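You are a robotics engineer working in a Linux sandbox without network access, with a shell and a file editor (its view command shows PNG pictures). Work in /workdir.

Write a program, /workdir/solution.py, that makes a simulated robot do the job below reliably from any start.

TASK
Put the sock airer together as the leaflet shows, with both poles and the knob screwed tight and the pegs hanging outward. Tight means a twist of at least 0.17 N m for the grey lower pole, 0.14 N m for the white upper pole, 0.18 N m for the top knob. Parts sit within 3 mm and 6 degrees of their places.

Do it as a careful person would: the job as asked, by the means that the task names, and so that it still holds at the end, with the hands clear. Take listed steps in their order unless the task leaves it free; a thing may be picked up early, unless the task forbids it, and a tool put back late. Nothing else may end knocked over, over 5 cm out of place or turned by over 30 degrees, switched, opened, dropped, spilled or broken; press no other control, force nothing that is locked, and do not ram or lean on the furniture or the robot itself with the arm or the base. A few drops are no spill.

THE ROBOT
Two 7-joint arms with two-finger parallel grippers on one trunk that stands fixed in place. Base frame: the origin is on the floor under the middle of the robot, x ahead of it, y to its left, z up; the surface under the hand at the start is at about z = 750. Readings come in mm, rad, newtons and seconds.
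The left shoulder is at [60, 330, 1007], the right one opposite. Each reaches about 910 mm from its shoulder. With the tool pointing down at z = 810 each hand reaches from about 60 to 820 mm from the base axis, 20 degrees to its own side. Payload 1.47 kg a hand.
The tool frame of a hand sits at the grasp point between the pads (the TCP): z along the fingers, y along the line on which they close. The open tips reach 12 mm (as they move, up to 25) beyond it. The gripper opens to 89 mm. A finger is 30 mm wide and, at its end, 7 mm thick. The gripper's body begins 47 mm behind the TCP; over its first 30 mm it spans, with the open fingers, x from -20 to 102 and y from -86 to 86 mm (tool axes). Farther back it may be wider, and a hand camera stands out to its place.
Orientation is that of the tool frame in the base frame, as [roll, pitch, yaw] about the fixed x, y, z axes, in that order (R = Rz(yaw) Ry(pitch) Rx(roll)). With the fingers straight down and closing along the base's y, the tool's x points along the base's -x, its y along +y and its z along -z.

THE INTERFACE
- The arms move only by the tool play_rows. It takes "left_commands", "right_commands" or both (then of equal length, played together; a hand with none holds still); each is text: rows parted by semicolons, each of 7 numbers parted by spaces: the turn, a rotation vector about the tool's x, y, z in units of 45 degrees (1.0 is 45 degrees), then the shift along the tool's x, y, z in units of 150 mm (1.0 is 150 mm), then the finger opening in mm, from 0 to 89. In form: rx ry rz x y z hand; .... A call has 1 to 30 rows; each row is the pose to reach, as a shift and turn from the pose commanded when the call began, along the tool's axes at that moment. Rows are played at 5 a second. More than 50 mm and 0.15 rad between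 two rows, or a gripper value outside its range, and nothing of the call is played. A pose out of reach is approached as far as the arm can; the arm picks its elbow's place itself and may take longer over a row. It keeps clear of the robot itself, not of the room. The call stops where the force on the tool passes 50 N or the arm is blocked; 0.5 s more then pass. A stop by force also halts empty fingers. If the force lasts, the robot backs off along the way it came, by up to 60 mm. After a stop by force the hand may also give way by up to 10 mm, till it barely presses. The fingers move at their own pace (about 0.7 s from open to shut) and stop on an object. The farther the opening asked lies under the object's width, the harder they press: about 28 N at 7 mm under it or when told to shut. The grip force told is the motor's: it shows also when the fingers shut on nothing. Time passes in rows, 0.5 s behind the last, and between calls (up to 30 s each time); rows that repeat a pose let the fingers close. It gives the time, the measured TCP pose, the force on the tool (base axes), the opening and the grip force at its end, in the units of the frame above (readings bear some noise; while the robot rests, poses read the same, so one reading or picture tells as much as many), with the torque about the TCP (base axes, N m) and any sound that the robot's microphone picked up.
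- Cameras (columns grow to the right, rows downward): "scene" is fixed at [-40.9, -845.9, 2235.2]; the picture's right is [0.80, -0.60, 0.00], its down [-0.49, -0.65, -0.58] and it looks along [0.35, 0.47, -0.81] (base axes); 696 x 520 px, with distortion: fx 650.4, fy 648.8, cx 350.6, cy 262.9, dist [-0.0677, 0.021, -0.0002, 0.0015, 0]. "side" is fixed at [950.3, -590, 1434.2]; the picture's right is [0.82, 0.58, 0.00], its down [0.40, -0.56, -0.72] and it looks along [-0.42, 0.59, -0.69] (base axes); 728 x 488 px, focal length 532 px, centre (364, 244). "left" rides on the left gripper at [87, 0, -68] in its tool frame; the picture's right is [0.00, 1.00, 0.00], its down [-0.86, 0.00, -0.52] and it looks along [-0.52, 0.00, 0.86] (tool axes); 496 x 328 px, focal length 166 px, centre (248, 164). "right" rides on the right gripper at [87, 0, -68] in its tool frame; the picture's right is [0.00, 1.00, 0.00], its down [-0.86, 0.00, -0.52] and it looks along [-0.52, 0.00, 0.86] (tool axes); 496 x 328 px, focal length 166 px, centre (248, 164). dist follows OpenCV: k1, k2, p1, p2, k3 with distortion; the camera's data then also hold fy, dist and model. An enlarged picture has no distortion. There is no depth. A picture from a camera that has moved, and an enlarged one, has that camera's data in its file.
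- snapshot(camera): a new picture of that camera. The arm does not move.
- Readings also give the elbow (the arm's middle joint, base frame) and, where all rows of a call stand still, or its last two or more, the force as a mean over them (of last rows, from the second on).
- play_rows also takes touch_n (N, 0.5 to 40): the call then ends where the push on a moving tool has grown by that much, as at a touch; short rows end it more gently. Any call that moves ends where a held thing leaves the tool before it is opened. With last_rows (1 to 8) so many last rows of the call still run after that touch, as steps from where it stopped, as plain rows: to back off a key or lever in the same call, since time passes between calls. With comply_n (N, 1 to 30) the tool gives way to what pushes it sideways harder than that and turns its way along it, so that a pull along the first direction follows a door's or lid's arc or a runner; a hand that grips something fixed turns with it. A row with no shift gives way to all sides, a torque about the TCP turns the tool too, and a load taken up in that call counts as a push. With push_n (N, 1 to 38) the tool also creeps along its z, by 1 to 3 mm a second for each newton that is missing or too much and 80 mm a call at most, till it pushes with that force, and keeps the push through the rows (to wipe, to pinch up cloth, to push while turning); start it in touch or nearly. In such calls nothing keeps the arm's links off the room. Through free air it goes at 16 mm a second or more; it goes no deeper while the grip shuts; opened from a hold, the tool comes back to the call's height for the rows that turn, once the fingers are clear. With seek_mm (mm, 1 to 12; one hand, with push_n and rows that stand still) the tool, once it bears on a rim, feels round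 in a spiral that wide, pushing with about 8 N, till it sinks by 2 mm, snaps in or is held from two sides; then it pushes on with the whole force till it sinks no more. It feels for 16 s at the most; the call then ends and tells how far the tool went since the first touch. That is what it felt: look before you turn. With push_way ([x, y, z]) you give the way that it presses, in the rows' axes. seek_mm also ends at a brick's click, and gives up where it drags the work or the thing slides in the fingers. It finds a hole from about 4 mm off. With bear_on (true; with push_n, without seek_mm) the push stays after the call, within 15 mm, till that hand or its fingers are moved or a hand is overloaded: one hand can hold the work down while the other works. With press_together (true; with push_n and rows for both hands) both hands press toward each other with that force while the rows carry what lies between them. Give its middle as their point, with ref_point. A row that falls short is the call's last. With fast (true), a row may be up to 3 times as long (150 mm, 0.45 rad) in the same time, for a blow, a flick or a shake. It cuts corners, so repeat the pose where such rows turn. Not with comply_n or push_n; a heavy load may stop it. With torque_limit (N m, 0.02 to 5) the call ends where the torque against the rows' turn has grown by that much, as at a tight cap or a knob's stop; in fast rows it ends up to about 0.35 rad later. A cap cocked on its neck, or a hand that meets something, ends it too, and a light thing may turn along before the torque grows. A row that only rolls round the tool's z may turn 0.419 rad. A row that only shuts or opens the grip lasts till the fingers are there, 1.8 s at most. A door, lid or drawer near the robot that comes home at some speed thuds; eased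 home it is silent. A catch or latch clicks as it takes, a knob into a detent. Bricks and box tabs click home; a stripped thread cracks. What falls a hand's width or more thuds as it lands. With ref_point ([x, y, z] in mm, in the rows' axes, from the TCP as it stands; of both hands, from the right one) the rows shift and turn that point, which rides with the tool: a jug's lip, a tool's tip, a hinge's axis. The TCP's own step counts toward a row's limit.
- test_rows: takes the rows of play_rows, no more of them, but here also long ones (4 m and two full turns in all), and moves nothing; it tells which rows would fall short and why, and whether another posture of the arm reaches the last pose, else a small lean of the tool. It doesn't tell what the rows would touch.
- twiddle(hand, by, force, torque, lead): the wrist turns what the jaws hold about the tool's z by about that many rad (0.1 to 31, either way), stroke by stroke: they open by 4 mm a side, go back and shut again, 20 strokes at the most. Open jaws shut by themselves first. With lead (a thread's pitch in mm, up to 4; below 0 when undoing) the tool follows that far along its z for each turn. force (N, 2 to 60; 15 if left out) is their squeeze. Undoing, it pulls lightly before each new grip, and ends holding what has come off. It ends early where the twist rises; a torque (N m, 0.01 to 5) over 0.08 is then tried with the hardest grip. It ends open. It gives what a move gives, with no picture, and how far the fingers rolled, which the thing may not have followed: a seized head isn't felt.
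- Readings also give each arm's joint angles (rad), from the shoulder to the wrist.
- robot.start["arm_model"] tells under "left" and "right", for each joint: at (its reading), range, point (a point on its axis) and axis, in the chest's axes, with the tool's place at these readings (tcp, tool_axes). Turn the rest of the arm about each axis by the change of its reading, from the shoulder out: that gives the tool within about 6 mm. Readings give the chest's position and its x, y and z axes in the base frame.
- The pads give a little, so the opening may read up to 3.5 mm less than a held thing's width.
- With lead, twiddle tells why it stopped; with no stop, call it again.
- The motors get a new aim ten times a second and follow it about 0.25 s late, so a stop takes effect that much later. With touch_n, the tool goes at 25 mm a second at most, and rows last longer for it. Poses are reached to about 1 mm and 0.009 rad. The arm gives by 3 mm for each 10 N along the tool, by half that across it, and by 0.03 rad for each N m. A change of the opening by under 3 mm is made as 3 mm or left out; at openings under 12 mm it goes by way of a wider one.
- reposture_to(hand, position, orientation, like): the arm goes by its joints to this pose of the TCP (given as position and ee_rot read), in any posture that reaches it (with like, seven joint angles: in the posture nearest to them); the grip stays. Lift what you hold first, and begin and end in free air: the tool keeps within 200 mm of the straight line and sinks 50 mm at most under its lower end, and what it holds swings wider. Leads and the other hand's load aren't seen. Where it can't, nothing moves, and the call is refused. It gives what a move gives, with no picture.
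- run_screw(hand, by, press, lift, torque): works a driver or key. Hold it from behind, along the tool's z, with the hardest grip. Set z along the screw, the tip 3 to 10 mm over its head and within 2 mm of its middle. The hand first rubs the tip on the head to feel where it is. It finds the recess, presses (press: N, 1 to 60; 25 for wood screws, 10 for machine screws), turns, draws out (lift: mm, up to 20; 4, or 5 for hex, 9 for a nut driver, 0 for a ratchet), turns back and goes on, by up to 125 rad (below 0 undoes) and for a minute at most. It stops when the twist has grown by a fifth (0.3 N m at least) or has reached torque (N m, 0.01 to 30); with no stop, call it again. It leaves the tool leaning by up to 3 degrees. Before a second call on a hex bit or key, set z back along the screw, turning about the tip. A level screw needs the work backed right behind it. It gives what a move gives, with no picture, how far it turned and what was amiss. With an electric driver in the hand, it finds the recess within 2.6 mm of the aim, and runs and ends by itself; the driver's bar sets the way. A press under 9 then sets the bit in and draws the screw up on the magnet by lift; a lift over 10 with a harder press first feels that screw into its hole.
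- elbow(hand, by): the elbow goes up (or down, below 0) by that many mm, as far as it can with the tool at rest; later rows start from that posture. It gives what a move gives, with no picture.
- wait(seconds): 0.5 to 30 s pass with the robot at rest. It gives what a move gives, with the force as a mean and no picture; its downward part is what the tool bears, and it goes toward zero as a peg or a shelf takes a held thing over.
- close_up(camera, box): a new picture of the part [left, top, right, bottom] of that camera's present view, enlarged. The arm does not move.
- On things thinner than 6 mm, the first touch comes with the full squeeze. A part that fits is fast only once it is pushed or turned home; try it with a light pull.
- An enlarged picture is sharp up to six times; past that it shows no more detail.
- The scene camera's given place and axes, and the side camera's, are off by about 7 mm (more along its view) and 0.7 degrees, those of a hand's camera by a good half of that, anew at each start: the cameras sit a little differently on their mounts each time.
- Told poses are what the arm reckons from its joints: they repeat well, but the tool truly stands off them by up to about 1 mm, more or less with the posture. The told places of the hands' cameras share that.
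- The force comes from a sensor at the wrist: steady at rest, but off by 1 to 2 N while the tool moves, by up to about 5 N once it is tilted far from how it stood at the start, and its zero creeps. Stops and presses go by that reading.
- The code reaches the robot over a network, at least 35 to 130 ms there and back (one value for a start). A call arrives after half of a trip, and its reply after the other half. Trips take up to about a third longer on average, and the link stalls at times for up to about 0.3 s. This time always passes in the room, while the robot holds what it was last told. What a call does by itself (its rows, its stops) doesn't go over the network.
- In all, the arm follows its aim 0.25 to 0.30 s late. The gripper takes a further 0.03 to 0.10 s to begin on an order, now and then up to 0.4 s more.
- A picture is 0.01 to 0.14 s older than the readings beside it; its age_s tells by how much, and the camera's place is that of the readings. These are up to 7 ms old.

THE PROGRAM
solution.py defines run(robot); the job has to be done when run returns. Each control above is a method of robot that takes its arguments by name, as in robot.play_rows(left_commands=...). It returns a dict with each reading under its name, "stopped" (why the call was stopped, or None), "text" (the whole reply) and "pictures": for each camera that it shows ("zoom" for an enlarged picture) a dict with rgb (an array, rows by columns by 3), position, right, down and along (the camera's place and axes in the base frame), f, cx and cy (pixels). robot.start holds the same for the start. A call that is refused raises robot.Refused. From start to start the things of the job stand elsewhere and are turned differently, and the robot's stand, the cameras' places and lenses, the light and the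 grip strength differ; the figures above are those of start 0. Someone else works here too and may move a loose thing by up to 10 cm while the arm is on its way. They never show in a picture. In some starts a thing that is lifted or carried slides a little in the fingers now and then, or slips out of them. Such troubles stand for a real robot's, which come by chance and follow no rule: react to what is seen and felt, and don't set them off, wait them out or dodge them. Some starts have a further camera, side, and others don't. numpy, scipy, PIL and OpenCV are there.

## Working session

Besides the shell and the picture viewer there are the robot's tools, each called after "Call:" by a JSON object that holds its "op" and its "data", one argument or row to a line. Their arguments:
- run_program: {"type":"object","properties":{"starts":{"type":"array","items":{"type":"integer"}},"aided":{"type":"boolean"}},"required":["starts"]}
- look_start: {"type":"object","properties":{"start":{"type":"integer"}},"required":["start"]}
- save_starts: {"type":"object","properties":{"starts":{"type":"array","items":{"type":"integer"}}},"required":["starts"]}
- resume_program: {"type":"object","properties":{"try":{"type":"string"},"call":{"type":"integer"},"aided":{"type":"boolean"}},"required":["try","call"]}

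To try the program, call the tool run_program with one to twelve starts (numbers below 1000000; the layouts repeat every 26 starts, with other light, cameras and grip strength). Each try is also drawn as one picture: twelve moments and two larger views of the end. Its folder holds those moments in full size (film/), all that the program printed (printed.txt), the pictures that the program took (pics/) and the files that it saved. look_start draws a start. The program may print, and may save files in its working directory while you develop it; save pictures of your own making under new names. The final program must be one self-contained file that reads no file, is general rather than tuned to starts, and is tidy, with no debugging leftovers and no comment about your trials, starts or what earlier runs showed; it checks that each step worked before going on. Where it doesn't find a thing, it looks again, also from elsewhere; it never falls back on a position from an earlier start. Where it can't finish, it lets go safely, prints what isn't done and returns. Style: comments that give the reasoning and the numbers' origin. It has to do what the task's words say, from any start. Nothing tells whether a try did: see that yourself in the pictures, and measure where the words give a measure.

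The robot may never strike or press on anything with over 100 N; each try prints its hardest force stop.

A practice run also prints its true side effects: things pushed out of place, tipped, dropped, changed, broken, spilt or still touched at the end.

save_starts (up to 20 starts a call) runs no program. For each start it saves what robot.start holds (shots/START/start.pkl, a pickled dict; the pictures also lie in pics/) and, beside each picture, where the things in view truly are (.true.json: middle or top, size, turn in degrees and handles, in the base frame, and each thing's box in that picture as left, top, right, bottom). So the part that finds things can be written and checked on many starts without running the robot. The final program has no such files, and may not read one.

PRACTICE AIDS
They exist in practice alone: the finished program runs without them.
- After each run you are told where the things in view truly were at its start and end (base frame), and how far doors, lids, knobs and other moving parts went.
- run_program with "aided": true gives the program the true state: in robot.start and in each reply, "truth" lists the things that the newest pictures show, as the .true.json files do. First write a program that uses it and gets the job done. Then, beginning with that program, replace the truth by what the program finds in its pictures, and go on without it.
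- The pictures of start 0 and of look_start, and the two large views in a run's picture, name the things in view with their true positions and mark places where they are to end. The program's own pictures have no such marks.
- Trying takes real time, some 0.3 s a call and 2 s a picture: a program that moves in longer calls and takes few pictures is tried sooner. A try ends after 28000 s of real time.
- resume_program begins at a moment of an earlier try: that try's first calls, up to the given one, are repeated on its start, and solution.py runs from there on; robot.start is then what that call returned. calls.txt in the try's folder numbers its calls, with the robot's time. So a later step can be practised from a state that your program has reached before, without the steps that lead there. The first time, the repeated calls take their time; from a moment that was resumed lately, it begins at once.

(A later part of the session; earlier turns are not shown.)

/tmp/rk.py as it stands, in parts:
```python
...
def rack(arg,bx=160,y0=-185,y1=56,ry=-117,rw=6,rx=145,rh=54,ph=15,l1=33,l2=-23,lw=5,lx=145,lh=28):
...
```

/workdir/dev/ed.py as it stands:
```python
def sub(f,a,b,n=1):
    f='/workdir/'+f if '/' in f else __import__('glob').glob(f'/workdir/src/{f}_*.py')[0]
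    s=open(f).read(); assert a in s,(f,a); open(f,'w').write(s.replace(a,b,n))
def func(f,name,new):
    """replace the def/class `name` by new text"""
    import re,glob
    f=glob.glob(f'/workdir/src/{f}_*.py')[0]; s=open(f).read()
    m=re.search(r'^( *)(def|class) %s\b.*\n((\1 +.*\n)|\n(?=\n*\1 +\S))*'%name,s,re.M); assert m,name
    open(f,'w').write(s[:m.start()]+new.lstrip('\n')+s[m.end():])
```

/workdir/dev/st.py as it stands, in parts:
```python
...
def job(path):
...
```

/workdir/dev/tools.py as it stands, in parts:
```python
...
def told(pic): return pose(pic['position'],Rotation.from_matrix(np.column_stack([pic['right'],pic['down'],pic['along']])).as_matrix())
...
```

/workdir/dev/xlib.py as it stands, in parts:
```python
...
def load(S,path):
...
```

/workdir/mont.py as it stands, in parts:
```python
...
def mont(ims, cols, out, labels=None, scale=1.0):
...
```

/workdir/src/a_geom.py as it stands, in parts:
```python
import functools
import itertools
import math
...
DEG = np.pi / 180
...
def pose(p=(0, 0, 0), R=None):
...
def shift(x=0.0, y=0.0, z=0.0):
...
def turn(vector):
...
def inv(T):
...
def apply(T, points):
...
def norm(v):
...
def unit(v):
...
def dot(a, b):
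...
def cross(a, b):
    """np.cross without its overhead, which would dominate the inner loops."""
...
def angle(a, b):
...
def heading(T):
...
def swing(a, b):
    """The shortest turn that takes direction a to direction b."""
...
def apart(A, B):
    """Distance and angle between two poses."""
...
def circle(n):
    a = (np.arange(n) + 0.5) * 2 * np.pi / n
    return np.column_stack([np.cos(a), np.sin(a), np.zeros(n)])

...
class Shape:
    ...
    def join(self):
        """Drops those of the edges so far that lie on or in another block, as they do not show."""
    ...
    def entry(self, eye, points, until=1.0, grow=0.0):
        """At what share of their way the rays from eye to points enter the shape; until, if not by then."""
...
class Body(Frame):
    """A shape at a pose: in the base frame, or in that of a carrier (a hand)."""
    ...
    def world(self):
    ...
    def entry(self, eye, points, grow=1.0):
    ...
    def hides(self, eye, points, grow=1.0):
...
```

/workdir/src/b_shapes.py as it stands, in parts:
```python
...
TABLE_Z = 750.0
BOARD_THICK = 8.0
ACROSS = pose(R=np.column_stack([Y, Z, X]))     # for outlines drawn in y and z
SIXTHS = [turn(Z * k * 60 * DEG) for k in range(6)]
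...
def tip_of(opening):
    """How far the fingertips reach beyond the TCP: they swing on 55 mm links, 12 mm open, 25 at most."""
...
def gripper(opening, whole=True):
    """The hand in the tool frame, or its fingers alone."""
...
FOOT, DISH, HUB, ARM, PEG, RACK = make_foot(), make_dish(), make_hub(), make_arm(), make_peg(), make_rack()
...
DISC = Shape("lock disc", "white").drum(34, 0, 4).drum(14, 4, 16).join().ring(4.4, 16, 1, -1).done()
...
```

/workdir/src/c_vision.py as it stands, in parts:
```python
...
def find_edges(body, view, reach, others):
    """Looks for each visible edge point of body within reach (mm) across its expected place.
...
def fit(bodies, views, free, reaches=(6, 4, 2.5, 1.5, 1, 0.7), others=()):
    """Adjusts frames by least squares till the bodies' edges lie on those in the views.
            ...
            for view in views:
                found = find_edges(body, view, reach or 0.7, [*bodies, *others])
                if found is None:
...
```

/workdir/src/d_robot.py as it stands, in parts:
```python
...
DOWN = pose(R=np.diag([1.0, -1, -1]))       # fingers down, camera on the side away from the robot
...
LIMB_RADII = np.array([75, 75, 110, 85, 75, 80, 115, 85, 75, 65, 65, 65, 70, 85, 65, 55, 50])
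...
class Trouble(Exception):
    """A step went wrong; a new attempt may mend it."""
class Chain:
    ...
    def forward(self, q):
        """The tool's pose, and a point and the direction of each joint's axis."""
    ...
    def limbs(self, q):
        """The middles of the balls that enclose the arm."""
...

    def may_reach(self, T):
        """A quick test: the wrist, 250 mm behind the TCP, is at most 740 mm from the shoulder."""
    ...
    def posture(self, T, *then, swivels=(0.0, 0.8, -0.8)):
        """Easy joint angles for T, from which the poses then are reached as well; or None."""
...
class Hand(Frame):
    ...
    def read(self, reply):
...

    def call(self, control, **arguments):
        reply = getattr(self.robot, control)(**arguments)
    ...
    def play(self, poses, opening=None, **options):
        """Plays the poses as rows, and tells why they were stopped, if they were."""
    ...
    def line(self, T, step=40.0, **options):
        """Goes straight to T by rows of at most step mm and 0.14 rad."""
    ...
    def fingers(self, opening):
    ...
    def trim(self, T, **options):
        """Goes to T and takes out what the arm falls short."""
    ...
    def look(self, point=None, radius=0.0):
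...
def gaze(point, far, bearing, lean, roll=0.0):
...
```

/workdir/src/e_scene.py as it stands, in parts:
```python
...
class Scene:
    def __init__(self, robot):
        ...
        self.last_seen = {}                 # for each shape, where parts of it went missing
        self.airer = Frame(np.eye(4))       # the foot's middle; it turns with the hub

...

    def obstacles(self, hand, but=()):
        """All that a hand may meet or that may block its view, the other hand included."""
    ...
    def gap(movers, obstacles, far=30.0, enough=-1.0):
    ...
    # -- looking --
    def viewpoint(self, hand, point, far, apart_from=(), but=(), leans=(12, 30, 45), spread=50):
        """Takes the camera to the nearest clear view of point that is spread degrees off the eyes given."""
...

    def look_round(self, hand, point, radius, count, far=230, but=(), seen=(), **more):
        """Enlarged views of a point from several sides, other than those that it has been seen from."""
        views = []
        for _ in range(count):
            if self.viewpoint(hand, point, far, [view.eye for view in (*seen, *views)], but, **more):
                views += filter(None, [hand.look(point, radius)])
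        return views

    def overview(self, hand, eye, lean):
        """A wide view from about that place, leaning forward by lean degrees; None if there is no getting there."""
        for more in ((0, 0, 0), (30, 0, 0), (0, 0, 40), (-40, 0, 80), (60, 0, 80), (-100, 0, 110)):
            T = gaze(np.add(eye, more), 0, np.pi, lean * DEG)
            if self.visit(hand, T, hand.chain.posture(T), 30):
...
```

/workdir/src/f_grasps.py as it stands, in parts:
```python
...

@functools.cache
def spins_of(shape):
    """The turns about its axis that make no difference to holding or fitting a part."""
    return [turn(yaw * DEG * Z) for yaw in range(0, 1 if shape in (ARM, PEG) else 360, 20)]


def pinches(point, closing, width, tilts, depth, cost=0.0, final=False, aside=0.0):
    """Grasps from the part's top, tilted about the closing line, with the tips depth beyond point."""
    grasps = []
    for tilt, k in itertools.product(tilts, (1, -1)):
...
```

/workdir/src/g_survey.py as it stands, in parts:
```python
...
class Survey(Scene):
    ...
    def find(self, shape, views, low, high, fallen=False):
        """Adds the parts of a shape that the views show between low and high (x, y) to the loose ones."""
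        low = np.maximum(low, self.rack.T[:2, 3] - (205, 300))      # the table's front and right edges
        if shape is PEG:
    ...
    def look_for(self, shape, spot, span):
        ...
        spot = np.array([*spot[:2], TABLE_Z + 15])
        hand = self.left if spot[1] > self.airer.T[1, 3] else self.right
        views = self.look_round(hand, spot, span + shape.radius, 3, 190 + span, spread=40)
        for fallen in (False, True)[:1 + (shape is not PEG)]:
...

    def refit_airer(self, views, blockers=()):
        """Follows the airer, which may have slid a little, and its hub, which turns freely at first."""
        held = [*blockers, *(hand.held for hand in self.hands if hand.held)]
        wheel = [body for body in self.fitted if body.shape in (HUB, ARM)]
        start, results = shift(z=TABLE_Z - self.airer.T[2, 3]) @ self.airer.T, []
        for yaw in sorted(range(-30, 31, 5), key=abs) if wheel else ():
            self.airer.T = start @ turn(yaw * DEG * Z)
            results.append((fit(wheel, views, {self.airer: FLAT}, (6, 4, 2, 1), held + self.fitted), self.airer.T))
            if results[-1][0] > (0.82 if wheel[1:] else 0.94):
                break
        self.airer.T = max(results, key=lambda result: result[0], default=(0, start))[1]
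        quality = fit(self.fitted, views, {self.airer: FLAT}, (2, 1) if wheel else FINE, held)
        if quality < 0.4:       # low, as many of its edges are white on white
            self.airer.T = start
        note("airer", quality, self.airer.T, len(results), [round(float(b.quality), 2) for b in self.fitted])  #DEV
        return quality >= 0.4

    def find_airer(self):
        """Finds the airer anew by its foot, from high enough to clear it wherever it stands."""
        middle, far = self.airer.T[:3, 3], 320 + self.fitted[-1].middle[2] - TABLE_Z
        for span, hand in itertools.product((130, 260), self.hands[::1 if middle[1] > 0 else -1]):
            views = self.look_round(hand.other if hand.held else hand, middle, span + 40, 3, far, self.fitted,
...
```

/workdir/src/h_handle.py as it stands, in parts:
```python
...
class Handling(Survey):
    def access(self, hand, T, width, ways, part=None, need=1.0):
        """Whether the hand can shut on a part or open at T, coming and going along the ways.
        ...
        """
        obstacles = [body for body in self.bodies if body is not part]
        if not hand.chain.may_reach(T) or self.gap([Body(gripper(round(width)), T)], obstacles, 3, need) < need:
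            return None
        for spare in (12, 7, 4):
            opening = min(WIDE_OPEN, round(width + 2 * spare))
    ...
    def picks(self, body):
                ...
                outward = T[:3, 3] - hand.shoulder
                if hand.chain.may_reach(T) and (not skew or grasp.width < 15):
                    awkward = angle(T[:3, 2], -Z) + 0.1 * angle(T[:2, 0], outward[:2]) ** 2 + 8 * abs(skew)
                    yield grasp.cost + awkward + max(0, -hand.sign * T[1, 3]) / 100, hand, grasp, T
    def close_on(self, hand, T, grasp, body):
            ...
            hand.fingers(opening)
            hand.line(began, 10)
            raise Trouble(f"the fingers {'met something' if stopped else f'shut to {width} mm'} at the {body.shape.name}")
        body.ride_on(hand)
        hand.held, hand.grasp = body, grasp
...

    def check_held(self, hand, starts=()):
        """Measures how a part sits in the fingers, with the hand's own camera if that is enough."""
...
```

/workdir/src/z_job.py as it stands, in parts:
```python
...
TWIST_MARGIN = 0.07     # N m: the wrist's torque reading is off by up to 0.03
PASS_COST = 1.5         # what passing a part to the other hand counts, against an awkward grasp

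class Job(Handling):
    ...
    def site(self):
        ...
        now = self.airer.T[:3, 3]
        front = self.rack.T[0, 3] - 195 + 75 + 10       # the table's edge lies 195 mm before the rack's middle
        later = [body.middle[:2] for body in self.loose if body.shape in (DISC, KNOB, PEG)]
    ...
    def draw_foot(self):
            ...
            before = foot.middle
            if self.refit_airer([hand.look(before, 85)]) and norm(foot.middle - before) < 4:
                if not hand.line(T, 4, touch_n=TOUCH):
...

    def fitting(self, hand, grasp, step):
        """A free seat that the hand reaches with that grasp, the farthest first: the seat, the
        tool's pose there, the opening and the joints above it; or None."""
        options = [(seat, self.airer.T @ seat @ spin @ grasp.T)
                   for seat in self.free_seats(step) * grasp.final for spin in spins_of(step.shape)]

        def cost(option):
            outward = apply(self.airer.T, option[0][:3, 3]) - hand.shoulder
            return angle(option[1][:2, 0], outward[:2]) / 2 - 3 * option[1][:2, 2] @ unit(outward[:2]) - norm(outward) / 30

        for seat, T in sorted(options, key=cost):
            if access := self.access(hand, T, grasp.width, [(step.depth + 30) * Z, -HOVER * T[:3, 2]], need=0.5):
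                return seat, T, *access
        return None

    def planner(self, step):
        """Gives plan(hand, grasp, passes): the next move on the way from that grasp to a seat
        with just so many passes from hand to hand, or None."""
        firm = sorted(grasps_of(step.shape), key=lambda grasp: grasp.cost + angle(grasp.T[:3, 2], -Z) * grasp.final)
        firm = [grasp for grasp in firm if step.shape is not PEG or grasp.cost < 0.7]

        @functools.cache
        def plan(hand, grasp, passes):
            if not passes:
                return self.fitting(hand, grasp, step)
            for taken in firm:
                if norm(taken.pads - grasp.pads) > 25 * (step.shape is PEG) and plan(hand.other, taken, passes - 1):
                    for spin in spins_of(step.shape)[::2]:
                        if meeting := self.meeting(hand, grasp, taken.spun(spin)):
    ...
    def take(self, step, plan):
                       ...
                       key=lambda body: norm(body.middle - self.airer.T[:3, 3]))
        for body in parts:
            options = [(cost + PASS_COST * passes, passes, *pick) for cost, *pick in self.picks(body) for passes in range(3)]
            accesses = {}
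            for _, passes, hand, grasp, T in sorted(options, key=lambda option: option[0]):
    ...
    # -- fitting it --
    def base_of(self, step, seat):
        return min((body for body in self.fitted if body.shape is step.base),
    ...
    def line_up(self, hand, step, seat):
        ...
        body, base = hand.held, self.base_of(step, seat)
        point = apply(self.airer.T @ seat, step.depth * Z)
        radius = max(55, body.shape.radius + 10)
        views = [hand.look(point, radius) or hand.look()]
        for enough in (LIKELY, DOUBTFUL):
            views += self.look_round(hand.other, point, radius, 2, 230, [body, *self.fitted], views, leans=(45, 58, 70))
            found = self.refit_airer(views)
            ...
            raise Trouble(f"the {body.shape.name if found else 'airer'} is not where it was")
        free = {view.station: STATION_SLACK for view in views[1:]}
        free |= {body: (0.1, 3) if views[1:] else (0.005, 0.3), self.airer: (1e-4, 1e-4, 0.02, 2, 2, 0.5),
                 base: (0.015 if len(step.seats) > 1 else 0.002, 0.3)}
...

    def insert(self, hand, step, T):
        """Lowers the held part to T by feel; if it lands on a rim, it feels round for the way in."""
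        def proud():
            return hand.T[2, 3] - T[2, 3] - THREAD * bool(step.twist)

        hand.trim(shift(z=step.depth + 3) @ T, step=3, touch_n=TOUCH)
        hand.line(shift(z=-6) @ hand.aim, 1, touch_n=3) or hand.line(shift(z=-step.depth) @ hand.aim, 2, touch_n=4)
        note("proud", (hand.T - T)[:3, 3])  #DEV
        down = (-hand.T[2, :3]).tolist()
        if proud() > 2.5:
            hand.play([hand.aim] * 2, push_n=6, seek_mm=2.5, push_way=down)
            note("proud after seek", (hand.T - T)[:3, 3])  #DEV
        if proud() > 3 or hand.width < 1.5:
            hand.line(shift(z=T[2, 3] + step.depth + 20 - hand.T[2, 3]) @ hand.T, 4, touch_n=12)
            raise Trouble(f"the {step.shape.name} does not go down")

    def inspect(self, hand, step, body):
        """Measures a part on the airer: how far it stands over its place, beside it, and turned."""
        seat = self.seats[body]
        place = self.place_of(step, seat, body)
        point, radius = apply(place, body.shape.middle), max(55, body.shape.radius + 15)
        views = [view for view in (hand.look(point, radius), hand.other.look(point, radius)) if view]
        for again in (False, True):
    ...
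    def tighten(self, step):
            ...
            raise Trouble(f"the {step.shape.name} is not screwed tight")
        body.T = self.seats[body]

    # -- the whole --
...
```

```bash
cd /workdir && python - <<'E'
import json,glob,numpy as np
for n in range(13):
    P={}; arms=[]
    for f in glob.glob(f'shots/{n}/pics/*.true.json'):
        for t in json.load(open(f))['things']:
            if 'peg' in t['name']: P[tuple(t['centre'])]=t
            if 'arm' in t['name']: arms.append(tuple(t['centre']))
            if 'foot' in t['name']: foot=t['centre']
    arms=np.array(list(set(arms))); y=np.median(arms[:,1]); x=(arms[:,0].min()+arms[:,0].max())/2
    print(n,len(arms),(x,y),foot[:2],' '.join('(%d,%d,%d y%d t%d)'%(c[0]-x,c[1]-y,c[2]-750,t['yaw'],t['tilt']) for c,t in sorted(P.items())))
E
```

```text
0 6 (np.float64(575.0), np.float64(-171.0)) [586.0, 25.0] (-123,-197,8 y163 t66) (-95,-180,14 y28 t86) (-45,-99,14 y93 t86) (23,-94,14 y132 t86) (174,-6,13 y-35 t56) (190,-119,8 y-93 t66)
1 6 (np.float64(578.0), np.float64(-187.0)) [677.0, 2.0] (-171,-63,12 y-98 t99) (-97,-192,11 y146 t74) (-26,-212,6 y106 t86) (30,-198,11 y59 t93) (162,-75,12 y-46 t74) (196,6,8 y179 t66)
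2 6 (np.float64(616.0), np.float64(-321.5)) [676.0, -104.0] (-155,-96,14 y95 t86) (-132,-220,6 y72 t86) (-92,-126,42 y-100 t7) (-27,-185,13 y-64 t56) (213,37,8 y136 t66) (223,-40,8 y-59 t66)
3 6 (np.float64(567.0), np.float64(-273.0)) [647.0, -78.0] (-150,-105,11 y3 t76) (-132,-161,14 y41 t86) (-55,-181,13 y-61 t56) (98,-217,6 y59 t86) (165,19,12 y176 t86) (201,-121,8 y-142 t66)
4 6 (np.float64(575.0), np.float64(-271.0)) [615.0, -81.0] (-124,-212,8 y3 t66) (-52,-84,14 y-85 t86) (43,-102,14 y114 t86) (125,-183,14 y-160 t86) (153,-132,13 y23 t56) (201,-50,6 y34 t86)
5 6 (np.float64(569.0), np.float64(-251.5)) [655.0, -63.0] (-159,-115,12 y176 t86) (-19,-82,14 y-50 t86) (-10,-182,14 y-158 t86) (34,-151,14 y-112 t86) (153,-83,14 y-125 t86) (221,-56,8 y-151 t66)
6 6 (np.float64(624.0), np.float64(-271.0)) [709.0, -50.0] (-190,-108,8 y45 t80) (-127,-83,14 y18 t86) (-31,-178,13 y-57 t56) (50,-200,8 y-10 t66) (99,-86,14 y162 t86) (177,-93,10 y-11 t86)
7 6 (np.float64(625.0), np.float64(-121.0)) [724.0, 111.0] (-154,-209,8 y-8 t66) (-143,-82,14 y-174 t86) (-88,-216,8 y106 t66) (121,-175,15 y157 t86) (164,-130,14 y-57 t86) (222,-122,8 y150 t66)
8 6 (np.float64(578.0), np.float64(-130.5)) [652.0, 82.0] (-170,-121,13 y-95 t99) (-140,-212,8 y101 t66) (-14,-107,41 y31 t11) (82,-212,8 y135 t66) (176,-21,12 y-35 t86) (206,-101,8 y-5 t66)
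9 6 (np.float64(575.0), np.float64(-321.0)) [652.0, -147.0] (-122,-174,14 y73 t86) (32,-165,14 y180 t86) (70,-181,14 y-157 t86) (120,-169,14 y-90 t86) (175,-54,10 y-13 t86) (197,-87,6 y-37 t86)
10 6 (np.float64(527.0), np.float64(-228.0)) [556.0, 1.0] (-119,-91,14 y136 t86) (-110,-179,12 y18 t86) (-19,-167,14 y74 t86) (77,-178,13 y-63 t56) (178,-75,12 y-36 t86) (226,-74,8 y129 t66)
11 6 (np.float64(575.0), np.float64(-221.0)) [638.0, -13.0] (-146,-143,14 y-79 t86) (-143,-192,13 y-126 t56) (-26,-213,8 y126 t80) (6,-156,14 y50 t86) (175,-94,8 y-155 t77) (203,-55,8 y-54 t66)
12 6 (np.float64(525.0), np.float64(-271.0)) [550.0, -74.0] (-146,-132,14 y-112 t86) (-134,-226,6 y-140 t86) (33,-189,13 y-90 t56) (99,-163,14 y149 t86) (113,-245,6 y170 t86) (198,-130,8 y-158 t66)
```

```bash
cd /workdir && cat > /tmp/e4.py <<'E'
exec(open('/workdir/dev/ed.py').read())
sub('a','import functools\n','import contextlib\nimport functools\n')
func('d','may_reach','''
    def may_reach(self, T, spare=0.0):
        """A quick test: the wrist, 250 mm behind the TCP, is at most 725 mm from the shoulder."""
        return math.dist(T[:3, 3] - 250 * T[:3, 2], self.points[1]) < 725 - spare
''')
sub('d','''    def call(self, control, **arguments):''','''    @contextlib.contextmanager
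    def supposed(self, q):
        """For planning: within this, the arm counts as standing at those joint angles."""
        real = self.q, self.T, self.body, self.limbs
        self.q, self.T, self.limbs = q, self.chain.forward(q)[0], self.chain.limbs(q)
        self.body = Body(self.body.shape, self.T)
        yield
        self.q, self.T, self.body, self.limbs = real

    def call(self, control, **arguments):''')
func('e','viewpoint','''
    def viewpoints(self, hand, point, far=230, apart_from=(), but=(), leans=(12, 30, 45), spread=50):
        """Poses and joints with a clear view of point: the nearest first that are spread degrees off the eyes given."""
        choices = [hand.T] + [pose(point) @ T for more in (0, 70) for lean in leans for T in gazes(far + more, lean)]
        cameras = np.array(choices) @ hand.mount.T
        sights = cameras[:, :3, 3] - point
        crowded = sum(np.maximum(0, spread - angle(sights, eye - point) / DEG) for eye in apart_from)
        aside = np.maximum(0, angle(-sights, cameras[:, :3, 2]) / DEG - 30) + np.maximum(0, min(leans) - angle(sights, Z) / DEG)
        distance, turned = np.transpose([apart(hand.T, T) for T in choices])
        across = np.maximum(0, 90 - hand.sign * (np.array(choices) @ (0, 0, -250, 1))[:, 1])    # of the wrist
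        costs = (12 * (crowded + aside) + 2 * np.maximum(0, norm(sights) - far) + 3 * across
                 + distance / 2 + 70 * turned + 60 * (distance > 1))
        blockers = [body for body in self.obstacles(hand, but) if body.distance(point[None])[0] > 6 or body is hand.other.body]
        for i in np.argsort(costs):
            T, eye = choices[i], cameras[i, :3, 3]
            if not hand.chain.may_reach(T) or (norm(np.linspace(eye, point, 12)[:, None] - hand.other.limbs) < LIMB_RADII).any():
                continue
            if not any(body.hides(eye, point[None], 2).any() for body in (*blockers, Body(gripper(round(hand.width), False), T))):
                q = hand.chain.posture(T, swivels=[0.0]) if i else hand.q
                if not i or q is not None and self.hand_gap(hand, q, 35, enough=30) >= 30:
                    yield T, q
''')
func('e','look_round','''
    def look_round(self, hand, point, radius, count, far=230, but=(), seen=(), **more):
        """Enlarged views of a point from several sides, other than those that it has been seen from."""
        views = []
        for _ in range(count):
            for T, q in itertools.islice(self.viewpoints(hand, point, far, [v.eye for v in (*seen, *views)], but, **more), 25):
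                if q is hand.q or self.route(hand, T, q):
                    self.travel(hand, T, q)
                    views += filter(None, [hand.look(point, radius)])
                    break
        return views
''')
s=open('/workdir/src/d_robot.py').read().rstrip('\n')+'''


@functools.cache
def gazes(far, lean):
    return [gaze(np.zeros(3), far, bearing * DEG, lean * DEG, roll * DEG) for bearing in range(0, 360, 30) for roll in range(0, 360, 60)]


'''
open('/workdir/src/d_robot.py','w').write(s)
sub('g',"320 + self.fitted[-1].middle[2] - TABLE_Z","round(320 + self.fitted[-1].middle[2] - TABLE_Z)")
func('g','refit_airer','''
    def refit_airer(self, views, blockers=()):
        """Follows the airer, which may have slid a little, and its hub, which turns freely at first.
        Whether it is there is told by its dark and coloured parts; the others are white on white."""
        blockers = [*blockers, *self.fitted, *(hand.held for hand in self.hands if hand.held)]
        wheel = [body for body in self.fitted if body.shape in (HUB, ARM)]
        start, results = shift(z=TABLE_Z - self.airer.T[2, 3]) @ self.airer.T, []
        for yaw in sorted(range(-30, 31, 5), key=abs) if wheel else ():
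            self.airer.T = start @ turn(yaw * DEG * Z)
            results.append((fit(wheel, views, {self.airer: FLAT}, (6, 4, 2, 1), blockers) - abs(yaw) / 1000, self.airer.T))
            if results[-1][0] > (0.75 if wheel[2:] else 0.92):
                break
        self.airer.T = max(results, key=lambda result: result[0], default=(0, start))[1]
        parts = [body for body in self.fitted if body.shape is not PEG]
        fit(parts, views, {self.airer: FLAT}, (2, 1) if wheel else FINE, blockers)
        found = any(body.quality > DOUBTFUL - 0.1 for body in parts if body.shape in (FOOT, DISH, HUB))
        if not found:
            self.airer.T = start
        note("airer", found, self.airer.T, len(results), [round(float(b.quality), 2) for b in parts])  #DEV
        return found
''')
sub('c','''                found = find_edges(body, view, reach or 0.7, [*bodies, *others])''','''                found = find_edges(body, view, reach or 0.7, {*bodies, *others})''')
# handling
sub('h','def access(self, hand, T, width, ways, part=None, need=1.0):','def access(self, hand, T, width, ways, part=None, need=1.0, spares=(12, 7, 4)):')
sub('h','for spare in (12, 7, 4):','for spare in spares:')
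sub('h','''                if hand.chain.may_reach(T) and (not skew or grasp.width < 15):
''','''                failed = any(far < 8 and turned < 0.25 for far, turned in (apart(T, other) for other in self.misses))
                if hand.chain.may_reach(T, 10) and (not skew or grasp.width < 15) and not failed:
''')
sub('h','''            hand.line(began, 10)
            raise Trouble(f"the fingers''','''            hand.line(began, 10)
            self.misses.append(T)
            raise Trouble(f"the fingers''')
sub('e','''        self.airer = Frame''','''        self.misses = []                    # tool poses at which a grasp has failed
        self.airer = Frame''')
sub('h','''    def check_held(self, hand, starts=()):''','''    def drag_out(self, body):
        """Slides a part that the fingers cannot get round to where there is more room, under the
        shut fingertips; tells whether there was a way to."""
        others = [other for other in self.bodies if other is not body]
        middle = apply(body.world, (17, 0, -10) if body.shape is PEG else body.shape.middle)    # a peg, on its clip
        top = middle + 99 * Z * (1 - body.entry(middle + 99 * Z, middle[None], 0)[0])

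        def cost(way):      # the open hand needs 35 mm round it low down, and 60 mm from 40 mm up
            room = np.min([other.distance(top + way + np.outer((8, 30), Z) + 18 * side, 50) - (0, 25)
                           for other in others for side in circle(8)])
            return norm(way) / 8 - room + 2 * max(0, 200 - norm((top + way - self.airer.T[:3, 3])[:2]))

        for way in sorted((far * side for far in (20, 35, 50, 80) for side in circle(10)), key=cost):
            if not self.on_table(top + way, 45) or any(
                    self.gap([Body(body.shape, pose(share * way + 4 * Z) @ body.world)], others, 1) < 0 for share in (0.3, 0.6, 1)):
                continue
            for lean, hand, yaw in itertools.product((0, 0.3, 0.6), self.hands_for(top), (90, -90, 0, 45, -45)):
                away = unit((top - (self.airer.T[:3, 3] if lean > 0.5 else 2 * top - hand.shoulder)) * (1, 1, 0))
                T = pose(top) @ turn(lean * cross(Z, away)) @ turn(yaw * DEG * Z) @ DOWN
                T = T @ shift(9 * np.sign(T[:3, 0] @ way), 0, -tip_of(0))
                if access := self.access(hand, shift(z=3) @ T, 0, [-HOVER * T[:3, 2], way], spares=[0], but=body):
                    if self.gap([Body(gripper(0), pose(way) @ T)], others) > 2 and self.route(hand, T @ shift(z=-HOVER), access[1], False):
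                        note("DRAG", hand.side, body, way, T)  #DEV
                        hand.fingers(0)
                        self.travel(hand, shift(z=3) @ T @ shift(z=-HOVER), access[1])
                        if hand.line(T @ shift(z=-14), 5, touch_n=TOUCH) or hand.line(T @ shift(z=4), 1, touch_n=3):
                            hand.line(pose(way) @ hand.aim, 3, push_n=4)
                        hand.line(hand.T @ shift(z=-HOVER), 10)
                        return True
        return False

    def check_held(self, hand, starts=()):''')
sub('h','need=1.0, spares=(12, 7, 4)):','need=1.0, spares=(12, 7, 4), but=None):')
sub('h','obstacles = [body for body in self.bodies if body is not part]','obstacles = [body for body in self.bodies if body not in (part, but)]')
sub('e','''    def obstacles(self, hand, but=()):''','''    def hands_for(self, point):
        """Both hands, that on the point's side of the airer first."""
        return self.hands[::1 if point[1] > self.airer.T[1, 3] else -1]

    def on_table(self, point, margin):
        return (point[:2] > self.rack.T[:2, 3] + TABLE_CORNER + margin).all()

    def obstacles(self, hand, but=()):''')
sub('b','BOARD_THICK = 8.0\n','TABLE_CORNER = np.array([-200, -260])           # its front right one, from the rack\nBOARD_THICK = 8.0\n')
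sub('g',"        hand = self.left if spot[1] > self.airer.T[1, 3] else self.right\n        views = self.look_round(hand, spot,","        views = self.look_round(self.hands_for(spot)[0], spot,")
sub('g',"self.rack.T[:2, 3] - (205, 300))      # the table's front and right edges","self.rack.T[:2, 3] + TABLE_CORNER - (5, 40))")
sub('z',"front = self.rack.T[0, 3] - 195 + 75 + 10       # the table's edge lies 195 mm before the rack's middle","front = self.rack.T[0, 3] + TABLE_CORNER[0] + 90      # its rim 15 mm from the table's edge")
# job
func('z','fitting','''
    def fitting(self, hand, grasp, step):
        """A free seat that the hand reaches with that grasp while the other can watch: the seat,
        the tool's pose there, the opening and the joints above it; or None.

        Arms go on from the left, so as not to roof over the rack. Pegs go on from the right,
        since those that are passed to the left hand find the seats on the left easiest.
        """
        options = [(seat, self.airer.T @ seat @ spin @ grasp.T)
                   for seat in self.free_seats(step) * grasp.final for spin in spins_of(step.shape)]

        def cost(option):
            outward = apply(self.airer.T, option[0][:3, 3]) - hand.shoulder
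            order = outward[1] / 15 if step.shape is PEG else -norm(outward) / 30
            return angle(option[1][:2, 0], outward[:2]) / 2 - 3 * option[1][:2, 2] @ unit(outward[:2]) + order

        for seat, T in sorted(options, key=cost):
            ways = [(step.depth + 30) * Z, -HOVER * T[:3, 2]]
            # Lining up may lean the tool by 4 degrees, which moves the wrist by 20 mm.
            if all(hand.chain.may_reach(pose(way) @ T, 20) for way in ways):
                if access := self.access(hand, T, grasp.width, ways, need=0.5):
                    with hand.supposed(access[1]), hand.other.supposed(hand.other.chain.posture(hand.other.home)):
                        watched = step.shape is not PEG or any(
                            q is not hand.other.q for _, q in self.viewpoints(hand.other, self.mouth(step, seat), leans=LOW))
                    if watched:
                        return seat, T, *access
        return None
''')
sub('z','''    def base_of(self, step, seat):''','''    def mouth(self, step, seat):
        """The top of what a part goes down over."""
        return apply(self.airer.T @ seat, step.depth * Z)

    def base_of(self, step, seat):''')
sub('z','''        point = apply(self.airer.T @ seat, step.depth * Z)
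        radius = max(55, body.shape.radius + 10)
''','''        point, radius = self.mouth(step, seat), max(55, body.shape.radius + 10)
        but = [body, *self.fitted] * (body.shape is not PEG)        # only a post is small enough to be hidden
''')
sub('z','2, 230, [body, *self.fitted], views, leans=(45, 58, 70))','2, but=but, seen=views, leans=LOW)')
sub('z','''        free = {view.station: STATION_SLACK for view in views[1:]}
''','''        if base.shape is ARM:       # it has 2 degrees of play in its slot
            fit([base], views, {base: (0.005, 0.02, 0.03, 0.5, 0.2, 0.3)}, FINE, [body, *self.fitted])
        free = {view.station: STATION_SLACK for view in views[1:]}
''')
sub('z','''PASS_COST = 1.5''','''LOW = (45, 58, 70)      # degrees off the vertical from which a camera sees under a hovering part
PASS_COST = 1.5''')
sub('z','''        body.T = self.seats[body]
''','''        for body in self.fitted:        # all are clamped now
            body.T = self.seats[body]
''')
sub('z','''        for body in parts:
            self.lose(body)
''','''        any(self.drag_out(body) for body in parts if body.shape in (PEG, DISC) or abs(body.world[2, 2]) < 0.5)
        for body in parts:
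            self.lose(body)
''')
func('z','insert','''
    def insert(self, hand, step, T):
        """Lowers the held part to T by feel. If it lands on a rim, it feels round for the way in; but
        rubbing would turn the wheel, so an arm or a peg is lifted and set down anew a little aside."""
        def proud():
            return hand.T[2, 3] - T[2, 3] - THREAD * bool(step.twist)

        for aside in (np.zeros(3), *0.9 * circle(6 * (len(step.seats) > 1))):
            if aside.any():
                hand.line(shift(z=step.depth + 3 - proud()) @ hand.T, 3)
            hand.trim(pose(aside + (step.depth + 3) * Z) @ T, step=3, touch_n=TOUCH)
            hand.line(shift(z=-6) @ hand.aim, 1, touch_n=3) or hand.line(shift(z=-step.depth) @ hand.aim, 2, touch_n=4)
            note("proud", (hand.T - T)[:3, 3], hand.force)  #DEV
            if proud() < 2.5:
                break
        if proud() > 2.5 and len(step.seats) == 1:
            hand.play([hand.aim] * 2, push_n=6, seek_mm=2.5, push_way=(-hand.T[2, :3]).tolist())
            note("proud after seek", (hand.T - T)[:3, 3])  #DEV
        if proud() > 3 or hand.width < 1.5:
            hand.line(shift(z=T[2, 3] + step.depth + 20 - hand.T[2, 3]) @ hand.T, 4, touch_n=12)
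            raise Trouble(f"the {step.shape.name} does not go down")
''')
sub('a','a = (np.arange(n) + 0.5) * 2 * np.pi / n','a = (np.arange(n) + 0.5) * 2 * np.pi / max(n, 1)')
E
python /tmp/e4.py && python build.py dev/resume.py && cat dev/tools.py | head -12 && cat > dev/pegs.py <<'E'
"""python dev/pegs.py SEED N: random peg lies round the rack -> what take() would do"""
import sys; _a=sys.argv[1:]
exec(open('/workdir/dev/st.py').read())
from scipy.spatial import ConvexHull
S=job('011_start4/state_peg6.pkl'); rng=np.random.default_rng(int(_a[0])); step=STEPS[-1]
for b in S.fitted: b.T=S.seats[b]
for h in S.hands:
    q=h.chain.posture(h.home); h.q,h.T,h.limbs=q,h.home,h.chain.limbs(q); h.body=Body(gripper(30),h.T)
H=ConvexHull(PEG.corners).equations; com=np.array([11.5,0,-3.])
def rest(d):
    n=H[np.argmin(np.where(H[:,:3]@d>.1,-(H[:,:3]@com+H[:,3])/np.maximum(H[:,:3]@d,.1),1e9)),:3]; return swing(n,-Z)
LIES=[turn(k*np.pi/2*X)@turn(-k*4*DEG*X) for k in(1,-1)]*2+[rest(-X)]*2+[rest(X)]
def lie():
    while 1:
        T=turn(rng.uniform(0,7)*Z)@LIES[rng.integers(len(LIES))]@pose(-PEG.middle); p=rng.uniform((-200,-230),(230,40)); on=abs(p[0])<160 and p[1]>-184
        b=Body(PEG,S.rack.T@shift(*p,8*on-Body(PEG,T).lowest)@T)
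        if Body(PEG,shift(z=1)@b.T).gap(S.rack)>0.3 and S.on_table(b.middle,15) and not(on and p[1]>-30): return b,p
_LOG=open('/dev/null','w'); res=[]
class Did(Exception): pass
def pick(hand,body,grasp,T,opening,q): raise Did('pick %s w%d c%.1f f%d tilt%d open%d'%(hand.side[0],grasp.width,grasp.cost,grasp.final,angle(T[:3,2],-Z)/DEG,opening),hand,grasp)
S.pick=pick
def note(*a):
    if a[0]=='DRAG': raise Did('drag',a[3])
for i in range(int(_a[1])):
    b,p=lie(); t=time.process_time(); out=[]
    for k in range(3):
        S.loose=[b]; plan=S.planner(step)
        try: S.take(step,plan)
        except Trouble: out.append('NONE'); break
        except Did as d:
            out.append(d.args[0])
            if out[-1]=='drag': b.T=pose(d.args[1])@b.T; out.append(str(d.args[1][:2].round()))
            else: out.append('passes%d'%min(n for n in range(3) if plan(*d.args[1:],n))); break
    print(i,p.round(),'tilt%d axis%d'%(angle(b.T[:3,2],Z)/DEG,np.arctan2(b.T[1,2],b.T[0,2])/DEG),*out,'%.0fs'%(time.process_time()-t),flush=True)
E
(timeout 500 python dev/pegs.py 1 70 > /tmp/p1.txt 2>&1 & timeout 500 python dev/pegs.py 2 70 > /tmp/p2.txt 2>&1; wait); cat /tmp/p[12].txt | wc -l; cat /tmp/p[12].txt | grep -o "passes." | sort | uniq -c; grep -h "drag\|NONE\|rror" /tmp/p[12].txt; head -12 /tmp/p1.txt
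```

```text
2077 lines
import os; os.environ["OPENBLAS_NUM_THREADS"]="1"
import sys,glob,pickle,time,os,json
sys.path.insert(0,'/workdir')
import mont
for _f in sorted(glob.glob('/workdir/src/[a-y]_*.py')): exec(compile(open(_f).read(),_f,'exec'))
np.set_printoptions(precision=2,suppress=True,linewidth=170)
NOM=pose((86.6,0,-67.5),np.array([[0,1,0],[-.8555,0,-.5178],[-.5178,0,.8555]]).T)
NOM[:3,:3]=Rotation.from_matrix(NOM[:3,:3]).as_matrix()
def told(pic): return pose(pic['position'],Rotation.from_matrix(np.column_stack([pic['right'],pic['down'],pic['along']])).as_matrix())
def draw(view,bodies,others=(),k=1,crop=False,gamma=.8):
    im=(255*(view.rgb/255)**gamma).astype('uint8')
    im=cv2.resize(im,None,fx=k,fy=k,interpolation=cv2.INTER_CUBIC); allp=[]
140
     77 passes0
     49 passes1
      4 passes2
0 [222.  30.] tilt86 axis-158 NONE 1s
7 [ 155. -186.] tilt86 axis-117 drag [48. 15.] pick r w9 c0.8 f0 tilt12 open18 passes1 1s
10 [-19. -50.] tilt65 axis-29 drag [-12. -16.] pick r w9 c0.5 f1 tilt1 open18 passes0 1s
12 [ 97. -95.] tilt65 axis-172 drag [-21.  28.] pick r w9 c0.5 f1 tilt1 open24 passes0 1s
19 [212.  28.] tilt85 axis124 NONE 0s
31 [ -25. -149.] tilt65 axis-26 drag [ -0. -50.] pick r w9 c0.5 f1 tilt1 open34 passes0 1s
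36 [ 173. -217.] tilt86 axis-159 NONE 9s
39 [ 198. -229.] tilt85 axis54 NONE 2s
48 [ 227. -219.] tilt86 axis-63 drag [ 0. 50.] pick r w28 c0.8 f0 tilt26 open52 passes1 9s
55 [190.   3.] tilt86 axis-123 NONE 0s
7 [-122.  -67.] tilt65 axis-111 drag [-19.   6.] drag [19. -6.] drag [-19.   6.] 1s
11 [199. -18.] tilt65 axis-62 drag [ 47. -65.] pick r w9 c0.5 f1 tilt11 open24 passes0 1s
18 [216.  25.] tilt85 axis57 NONE 0s
19 [  2. -71.] tilt65 axis98 drag [-19.   6.] pick r w9 c0.5 f1 tilt1 open24 passes0 1s
21 [ 91. -97.] tilt85 axis150 drag [12. 16.] pick r w28 c0.8 f1 tilt40 open52 passes0 1s
23 [ -95. -104.] tilt65 axis176 drag [ 0. 35.] pick r w9 c1.1 f1 tilt1 open18 passes0 1s
25 [225.  30.] tilt86 axis-31 NONE 0s
33 [ 164. -216.] tilt85 axis65 NONE 2s
49 [ 229. -220.] tilt86 axis-20 drag [ 0. 50.] pick r w9 c0.8 f0 tilt3 open34 passes1 1s
51 [   2. -140.] tilt65 axis-17 drag [ -0. -50.] pick r w9 c0.5 f1 tilt1 open34 passes0 1s
56 [-96. -71.] tilt65 axis97 drag [-19.   6.] pick r w9 c0.5 f1 tilt1 open34 passes0 1s
61 [-171.   33.] tilt85 axis115 NONE 0s
0 [222.  30.] tilt86 axis-158 NONE 1s
1 [  33. -155.] tilt85 axis19 pick r w9 c0.5 f0 tilt4 open34 passes1 0s
2 [134. -64.] tilt90 axis-110 pick r w13 c0.4 f0 tilt0 open37 passes1 0s
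3 [ 138. -178.] tilt86 axis-122 pick r w9 c0.5 f0 tilt3 open34 passes1 0s
4 [ -79. -172.] tilt86 axis-162 pick r w9 c1.0 f1 tilt18 open34 passes0 0s
5 [ 185. -116.] tilt86 axis-30 pick r w28 c0.6 f0 tilt3 open52 passes1 1s
6 [ 130. -173.] tilt65 axis-82 pick r w9 c0.5 f1 tilt1 open34 passes0 0s
7 [ 155. -186.] tilt86 axis-117 drag [48. 15.] pick r w9 c0.8 f0 tilt12 open18 passes1 1s
8 [-154.  -59.] tilt85 axis78 pick r w9 c1.0 f1 tilt18 open34 passes0 1s
9 [ -90. -210.] tilt86 axis-173 pick r w28 c0.8 f1 tilt41 open42 passes0 1s
10 [-19. -50.] tilt65 axis-29 drag [-12. -16.] pick r w9 c0.5 f1 tilt1 open18 passes0 1s
11 [126. -69.] tilt85 axis39 pick r w28 c0.6 f0 tilt4 open36 passes2 1s
```

```bash
cd /workdir && cat > /tmp/t2.py <<'E'
import sys; sys.argv=['',1,0]
exec(open('/workdir/dev/pegs.py').read())
import collections
print([ (b.shape.name,b.T[:3,3].round(),round(heading(b.T)/DEG)) for b in S.fixtures])
for seed,idx in ((1,0),(1,19),(1,55),(1,36),(2,7),(2,61)):
    rng=np.random.default_rng(seed)
    for i in range(idx+1): b,p=lie()
    S.loose=[b]; C=collections.Counter(); plan=S.planner(step)
    for cost,hand,g,T in S.picks(b):
        G=Body(gripper(round(g.width+8)),T); hit=[o.shape.name for o in S.bodies if G.gap(o,3)<1]+['table']*int(G.lowest<751)
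        if hit: C[hit[0]]+=1; continue
        q=hand.chain.posture(T@shift(z=-45),shift(z=45)@T,T)
        if q is None: C['ik']+=1; continue
        if S.limb_gap(hand,q,False)<8: C['limb']+=1; continue
        a=S.access(hand,T,g.width,[-HOVER*T[:3,2],HOVER*Z],b)
        if not a: C['access']+=1; continue
        if not any(plan(hand,g,n) for n in range(3)): C['noplan w%d'%g.width]+=1; continue
        C['ok' if S.route(hand,T@shift(z=-HOVER),a[1],False) else 'route']+=1
    print(seed,idx,b.middle.round(),dict(C))
E
python /tmp/t2.py; grep -h "leaflet" runs/01[01]_*/log.txt runs/00[789]_*/log.txt | grep -o "<leaflet[^>]*>\|<rack[^>]*>" | paste - - | sort -u | cut -c1-150
```

```text
[('leaflet', array([789., -56., 750.]), -5), ('board', array([566., 228., 750.]), -1), ('rack', array([ 575., -269.,  750.]), -1), ('trolley', array([565., 231., 750.]), 0), ('laundry', array([ 568., -265.,  750.]), 0)]
1 0 [ 797. -242.  756.] {'leaflet': 100}
1 19 [ 787. -244.  756.] {'leaflet': 109, 'rack': 17, 'table': 10, 'access': 2}
1 55 [ 765. -269.  756.] {'leaflet': 138, 'rack': 52}
1 36 [ 745. -488.  756.] {'laundry': 136, 'table': 6, 'rack': 30}
2 7 [ 452. -334.  766.] {'rack': 363, 'limb': 1}
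2 61 [ 404. -233.  756.] {'rack': 692}
<leaflet [789.2 -55.8 750. ] tilt0.0 yaw-5.5 q0.62>	<rack [ 568.5 -264.8  749.9] tilt0.0 yaw-0.3 q0.73>
<leaflet [811.1  82.6 750. ] tilt0.0 yaw-2.3 q0.69>	<rack [ 570.4 -172.3  750.1] tilt0.0 yaw-0.4 q0.88>
<leaflet [819.4 -18.6 750. ] tilt0.0 yaw-1.4 q0.75>	<rack [ 579.6 -187.5  750. ] tilt0.0 yaw-4.8 q0.86>
<leaflet [820.2 -17.9 750. ] tilt0.0 yaw-1.4 q0.75>	<rack [ 579.9 -187.6  750. ] tilt0.0 yaw-4.9 q0.85>
<leaflet [820.2 -18.  750.1] tilt0.0 yaw-1.7 q0.79>	<leaflet [788.5 -55.4 750. ] tilt0.0 yaw-5.4 q0.64>
<leaflet [840.1 -11.7 750. ] tilt0.0 yaw2.3 q0.70>	<rack [ 612.8 -323.1  750. ] tilt0.0 yaw1.5 q0.83>
<rack [ 568.4 -264.6  749.9] tilt0.0 yaw-0.2 q0.69>	
```

```bash
cd /workdir && cat > /tmp/t3.py <<'E'
exec(open('/workdir/dev/tools.py').read())
ims=[]
for n in range(12):
    st=pickle.load(open(f'shots/{n}/start.pkl','rb')); P=st['pictures']; arms=set()
    for f in glob.glob(f'shots/{n}/pics/*.true.json'):
        arms|={tuple(t['centre']) for t in json.load(open(f))['things'] if 'arm' in t['name']}
    c=np.mean(list(arms),0); pic=P['scene']; C=told(pic)
    g=np.stack(np.meshgrid(np.arange(100,-520,-2.),np.arange(450,-250,-2.)),-1)[...,::-1]; W=np.dstack([g+c[:2],np.full(g.shape[:2],750.)]); q=apply(inv(C),W); u=q[...,:2]/q[...,2:]; r2=dot(u,u)[...,None]; u=u*(1-.0677*r2+.021*r2**2)*pic['f']+(pic['cx'],pic['cy'])
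    im=cv2.remap(pic['rgb'],u.astype('float32'),None,cv2.INTER_CUBIC); im=(255*np.clip(im/np.percentile(im,97),0,1)**.7).astype('uint8').copy()
    px=lambda x,y:(int((100-y)/2),int((450-x)/2)); cv2.rectangle(im,px(175,-245),px(600,-700),(255,0,0)); cv2.rectangle(im,px(-200,-260),px(600,700),(0,255,0)); ims.append(im)
mont.mont(ims,6,'pics/a.png',list(range(12)))
E
python /tmp/t3.py
```

```text
(no output)
```

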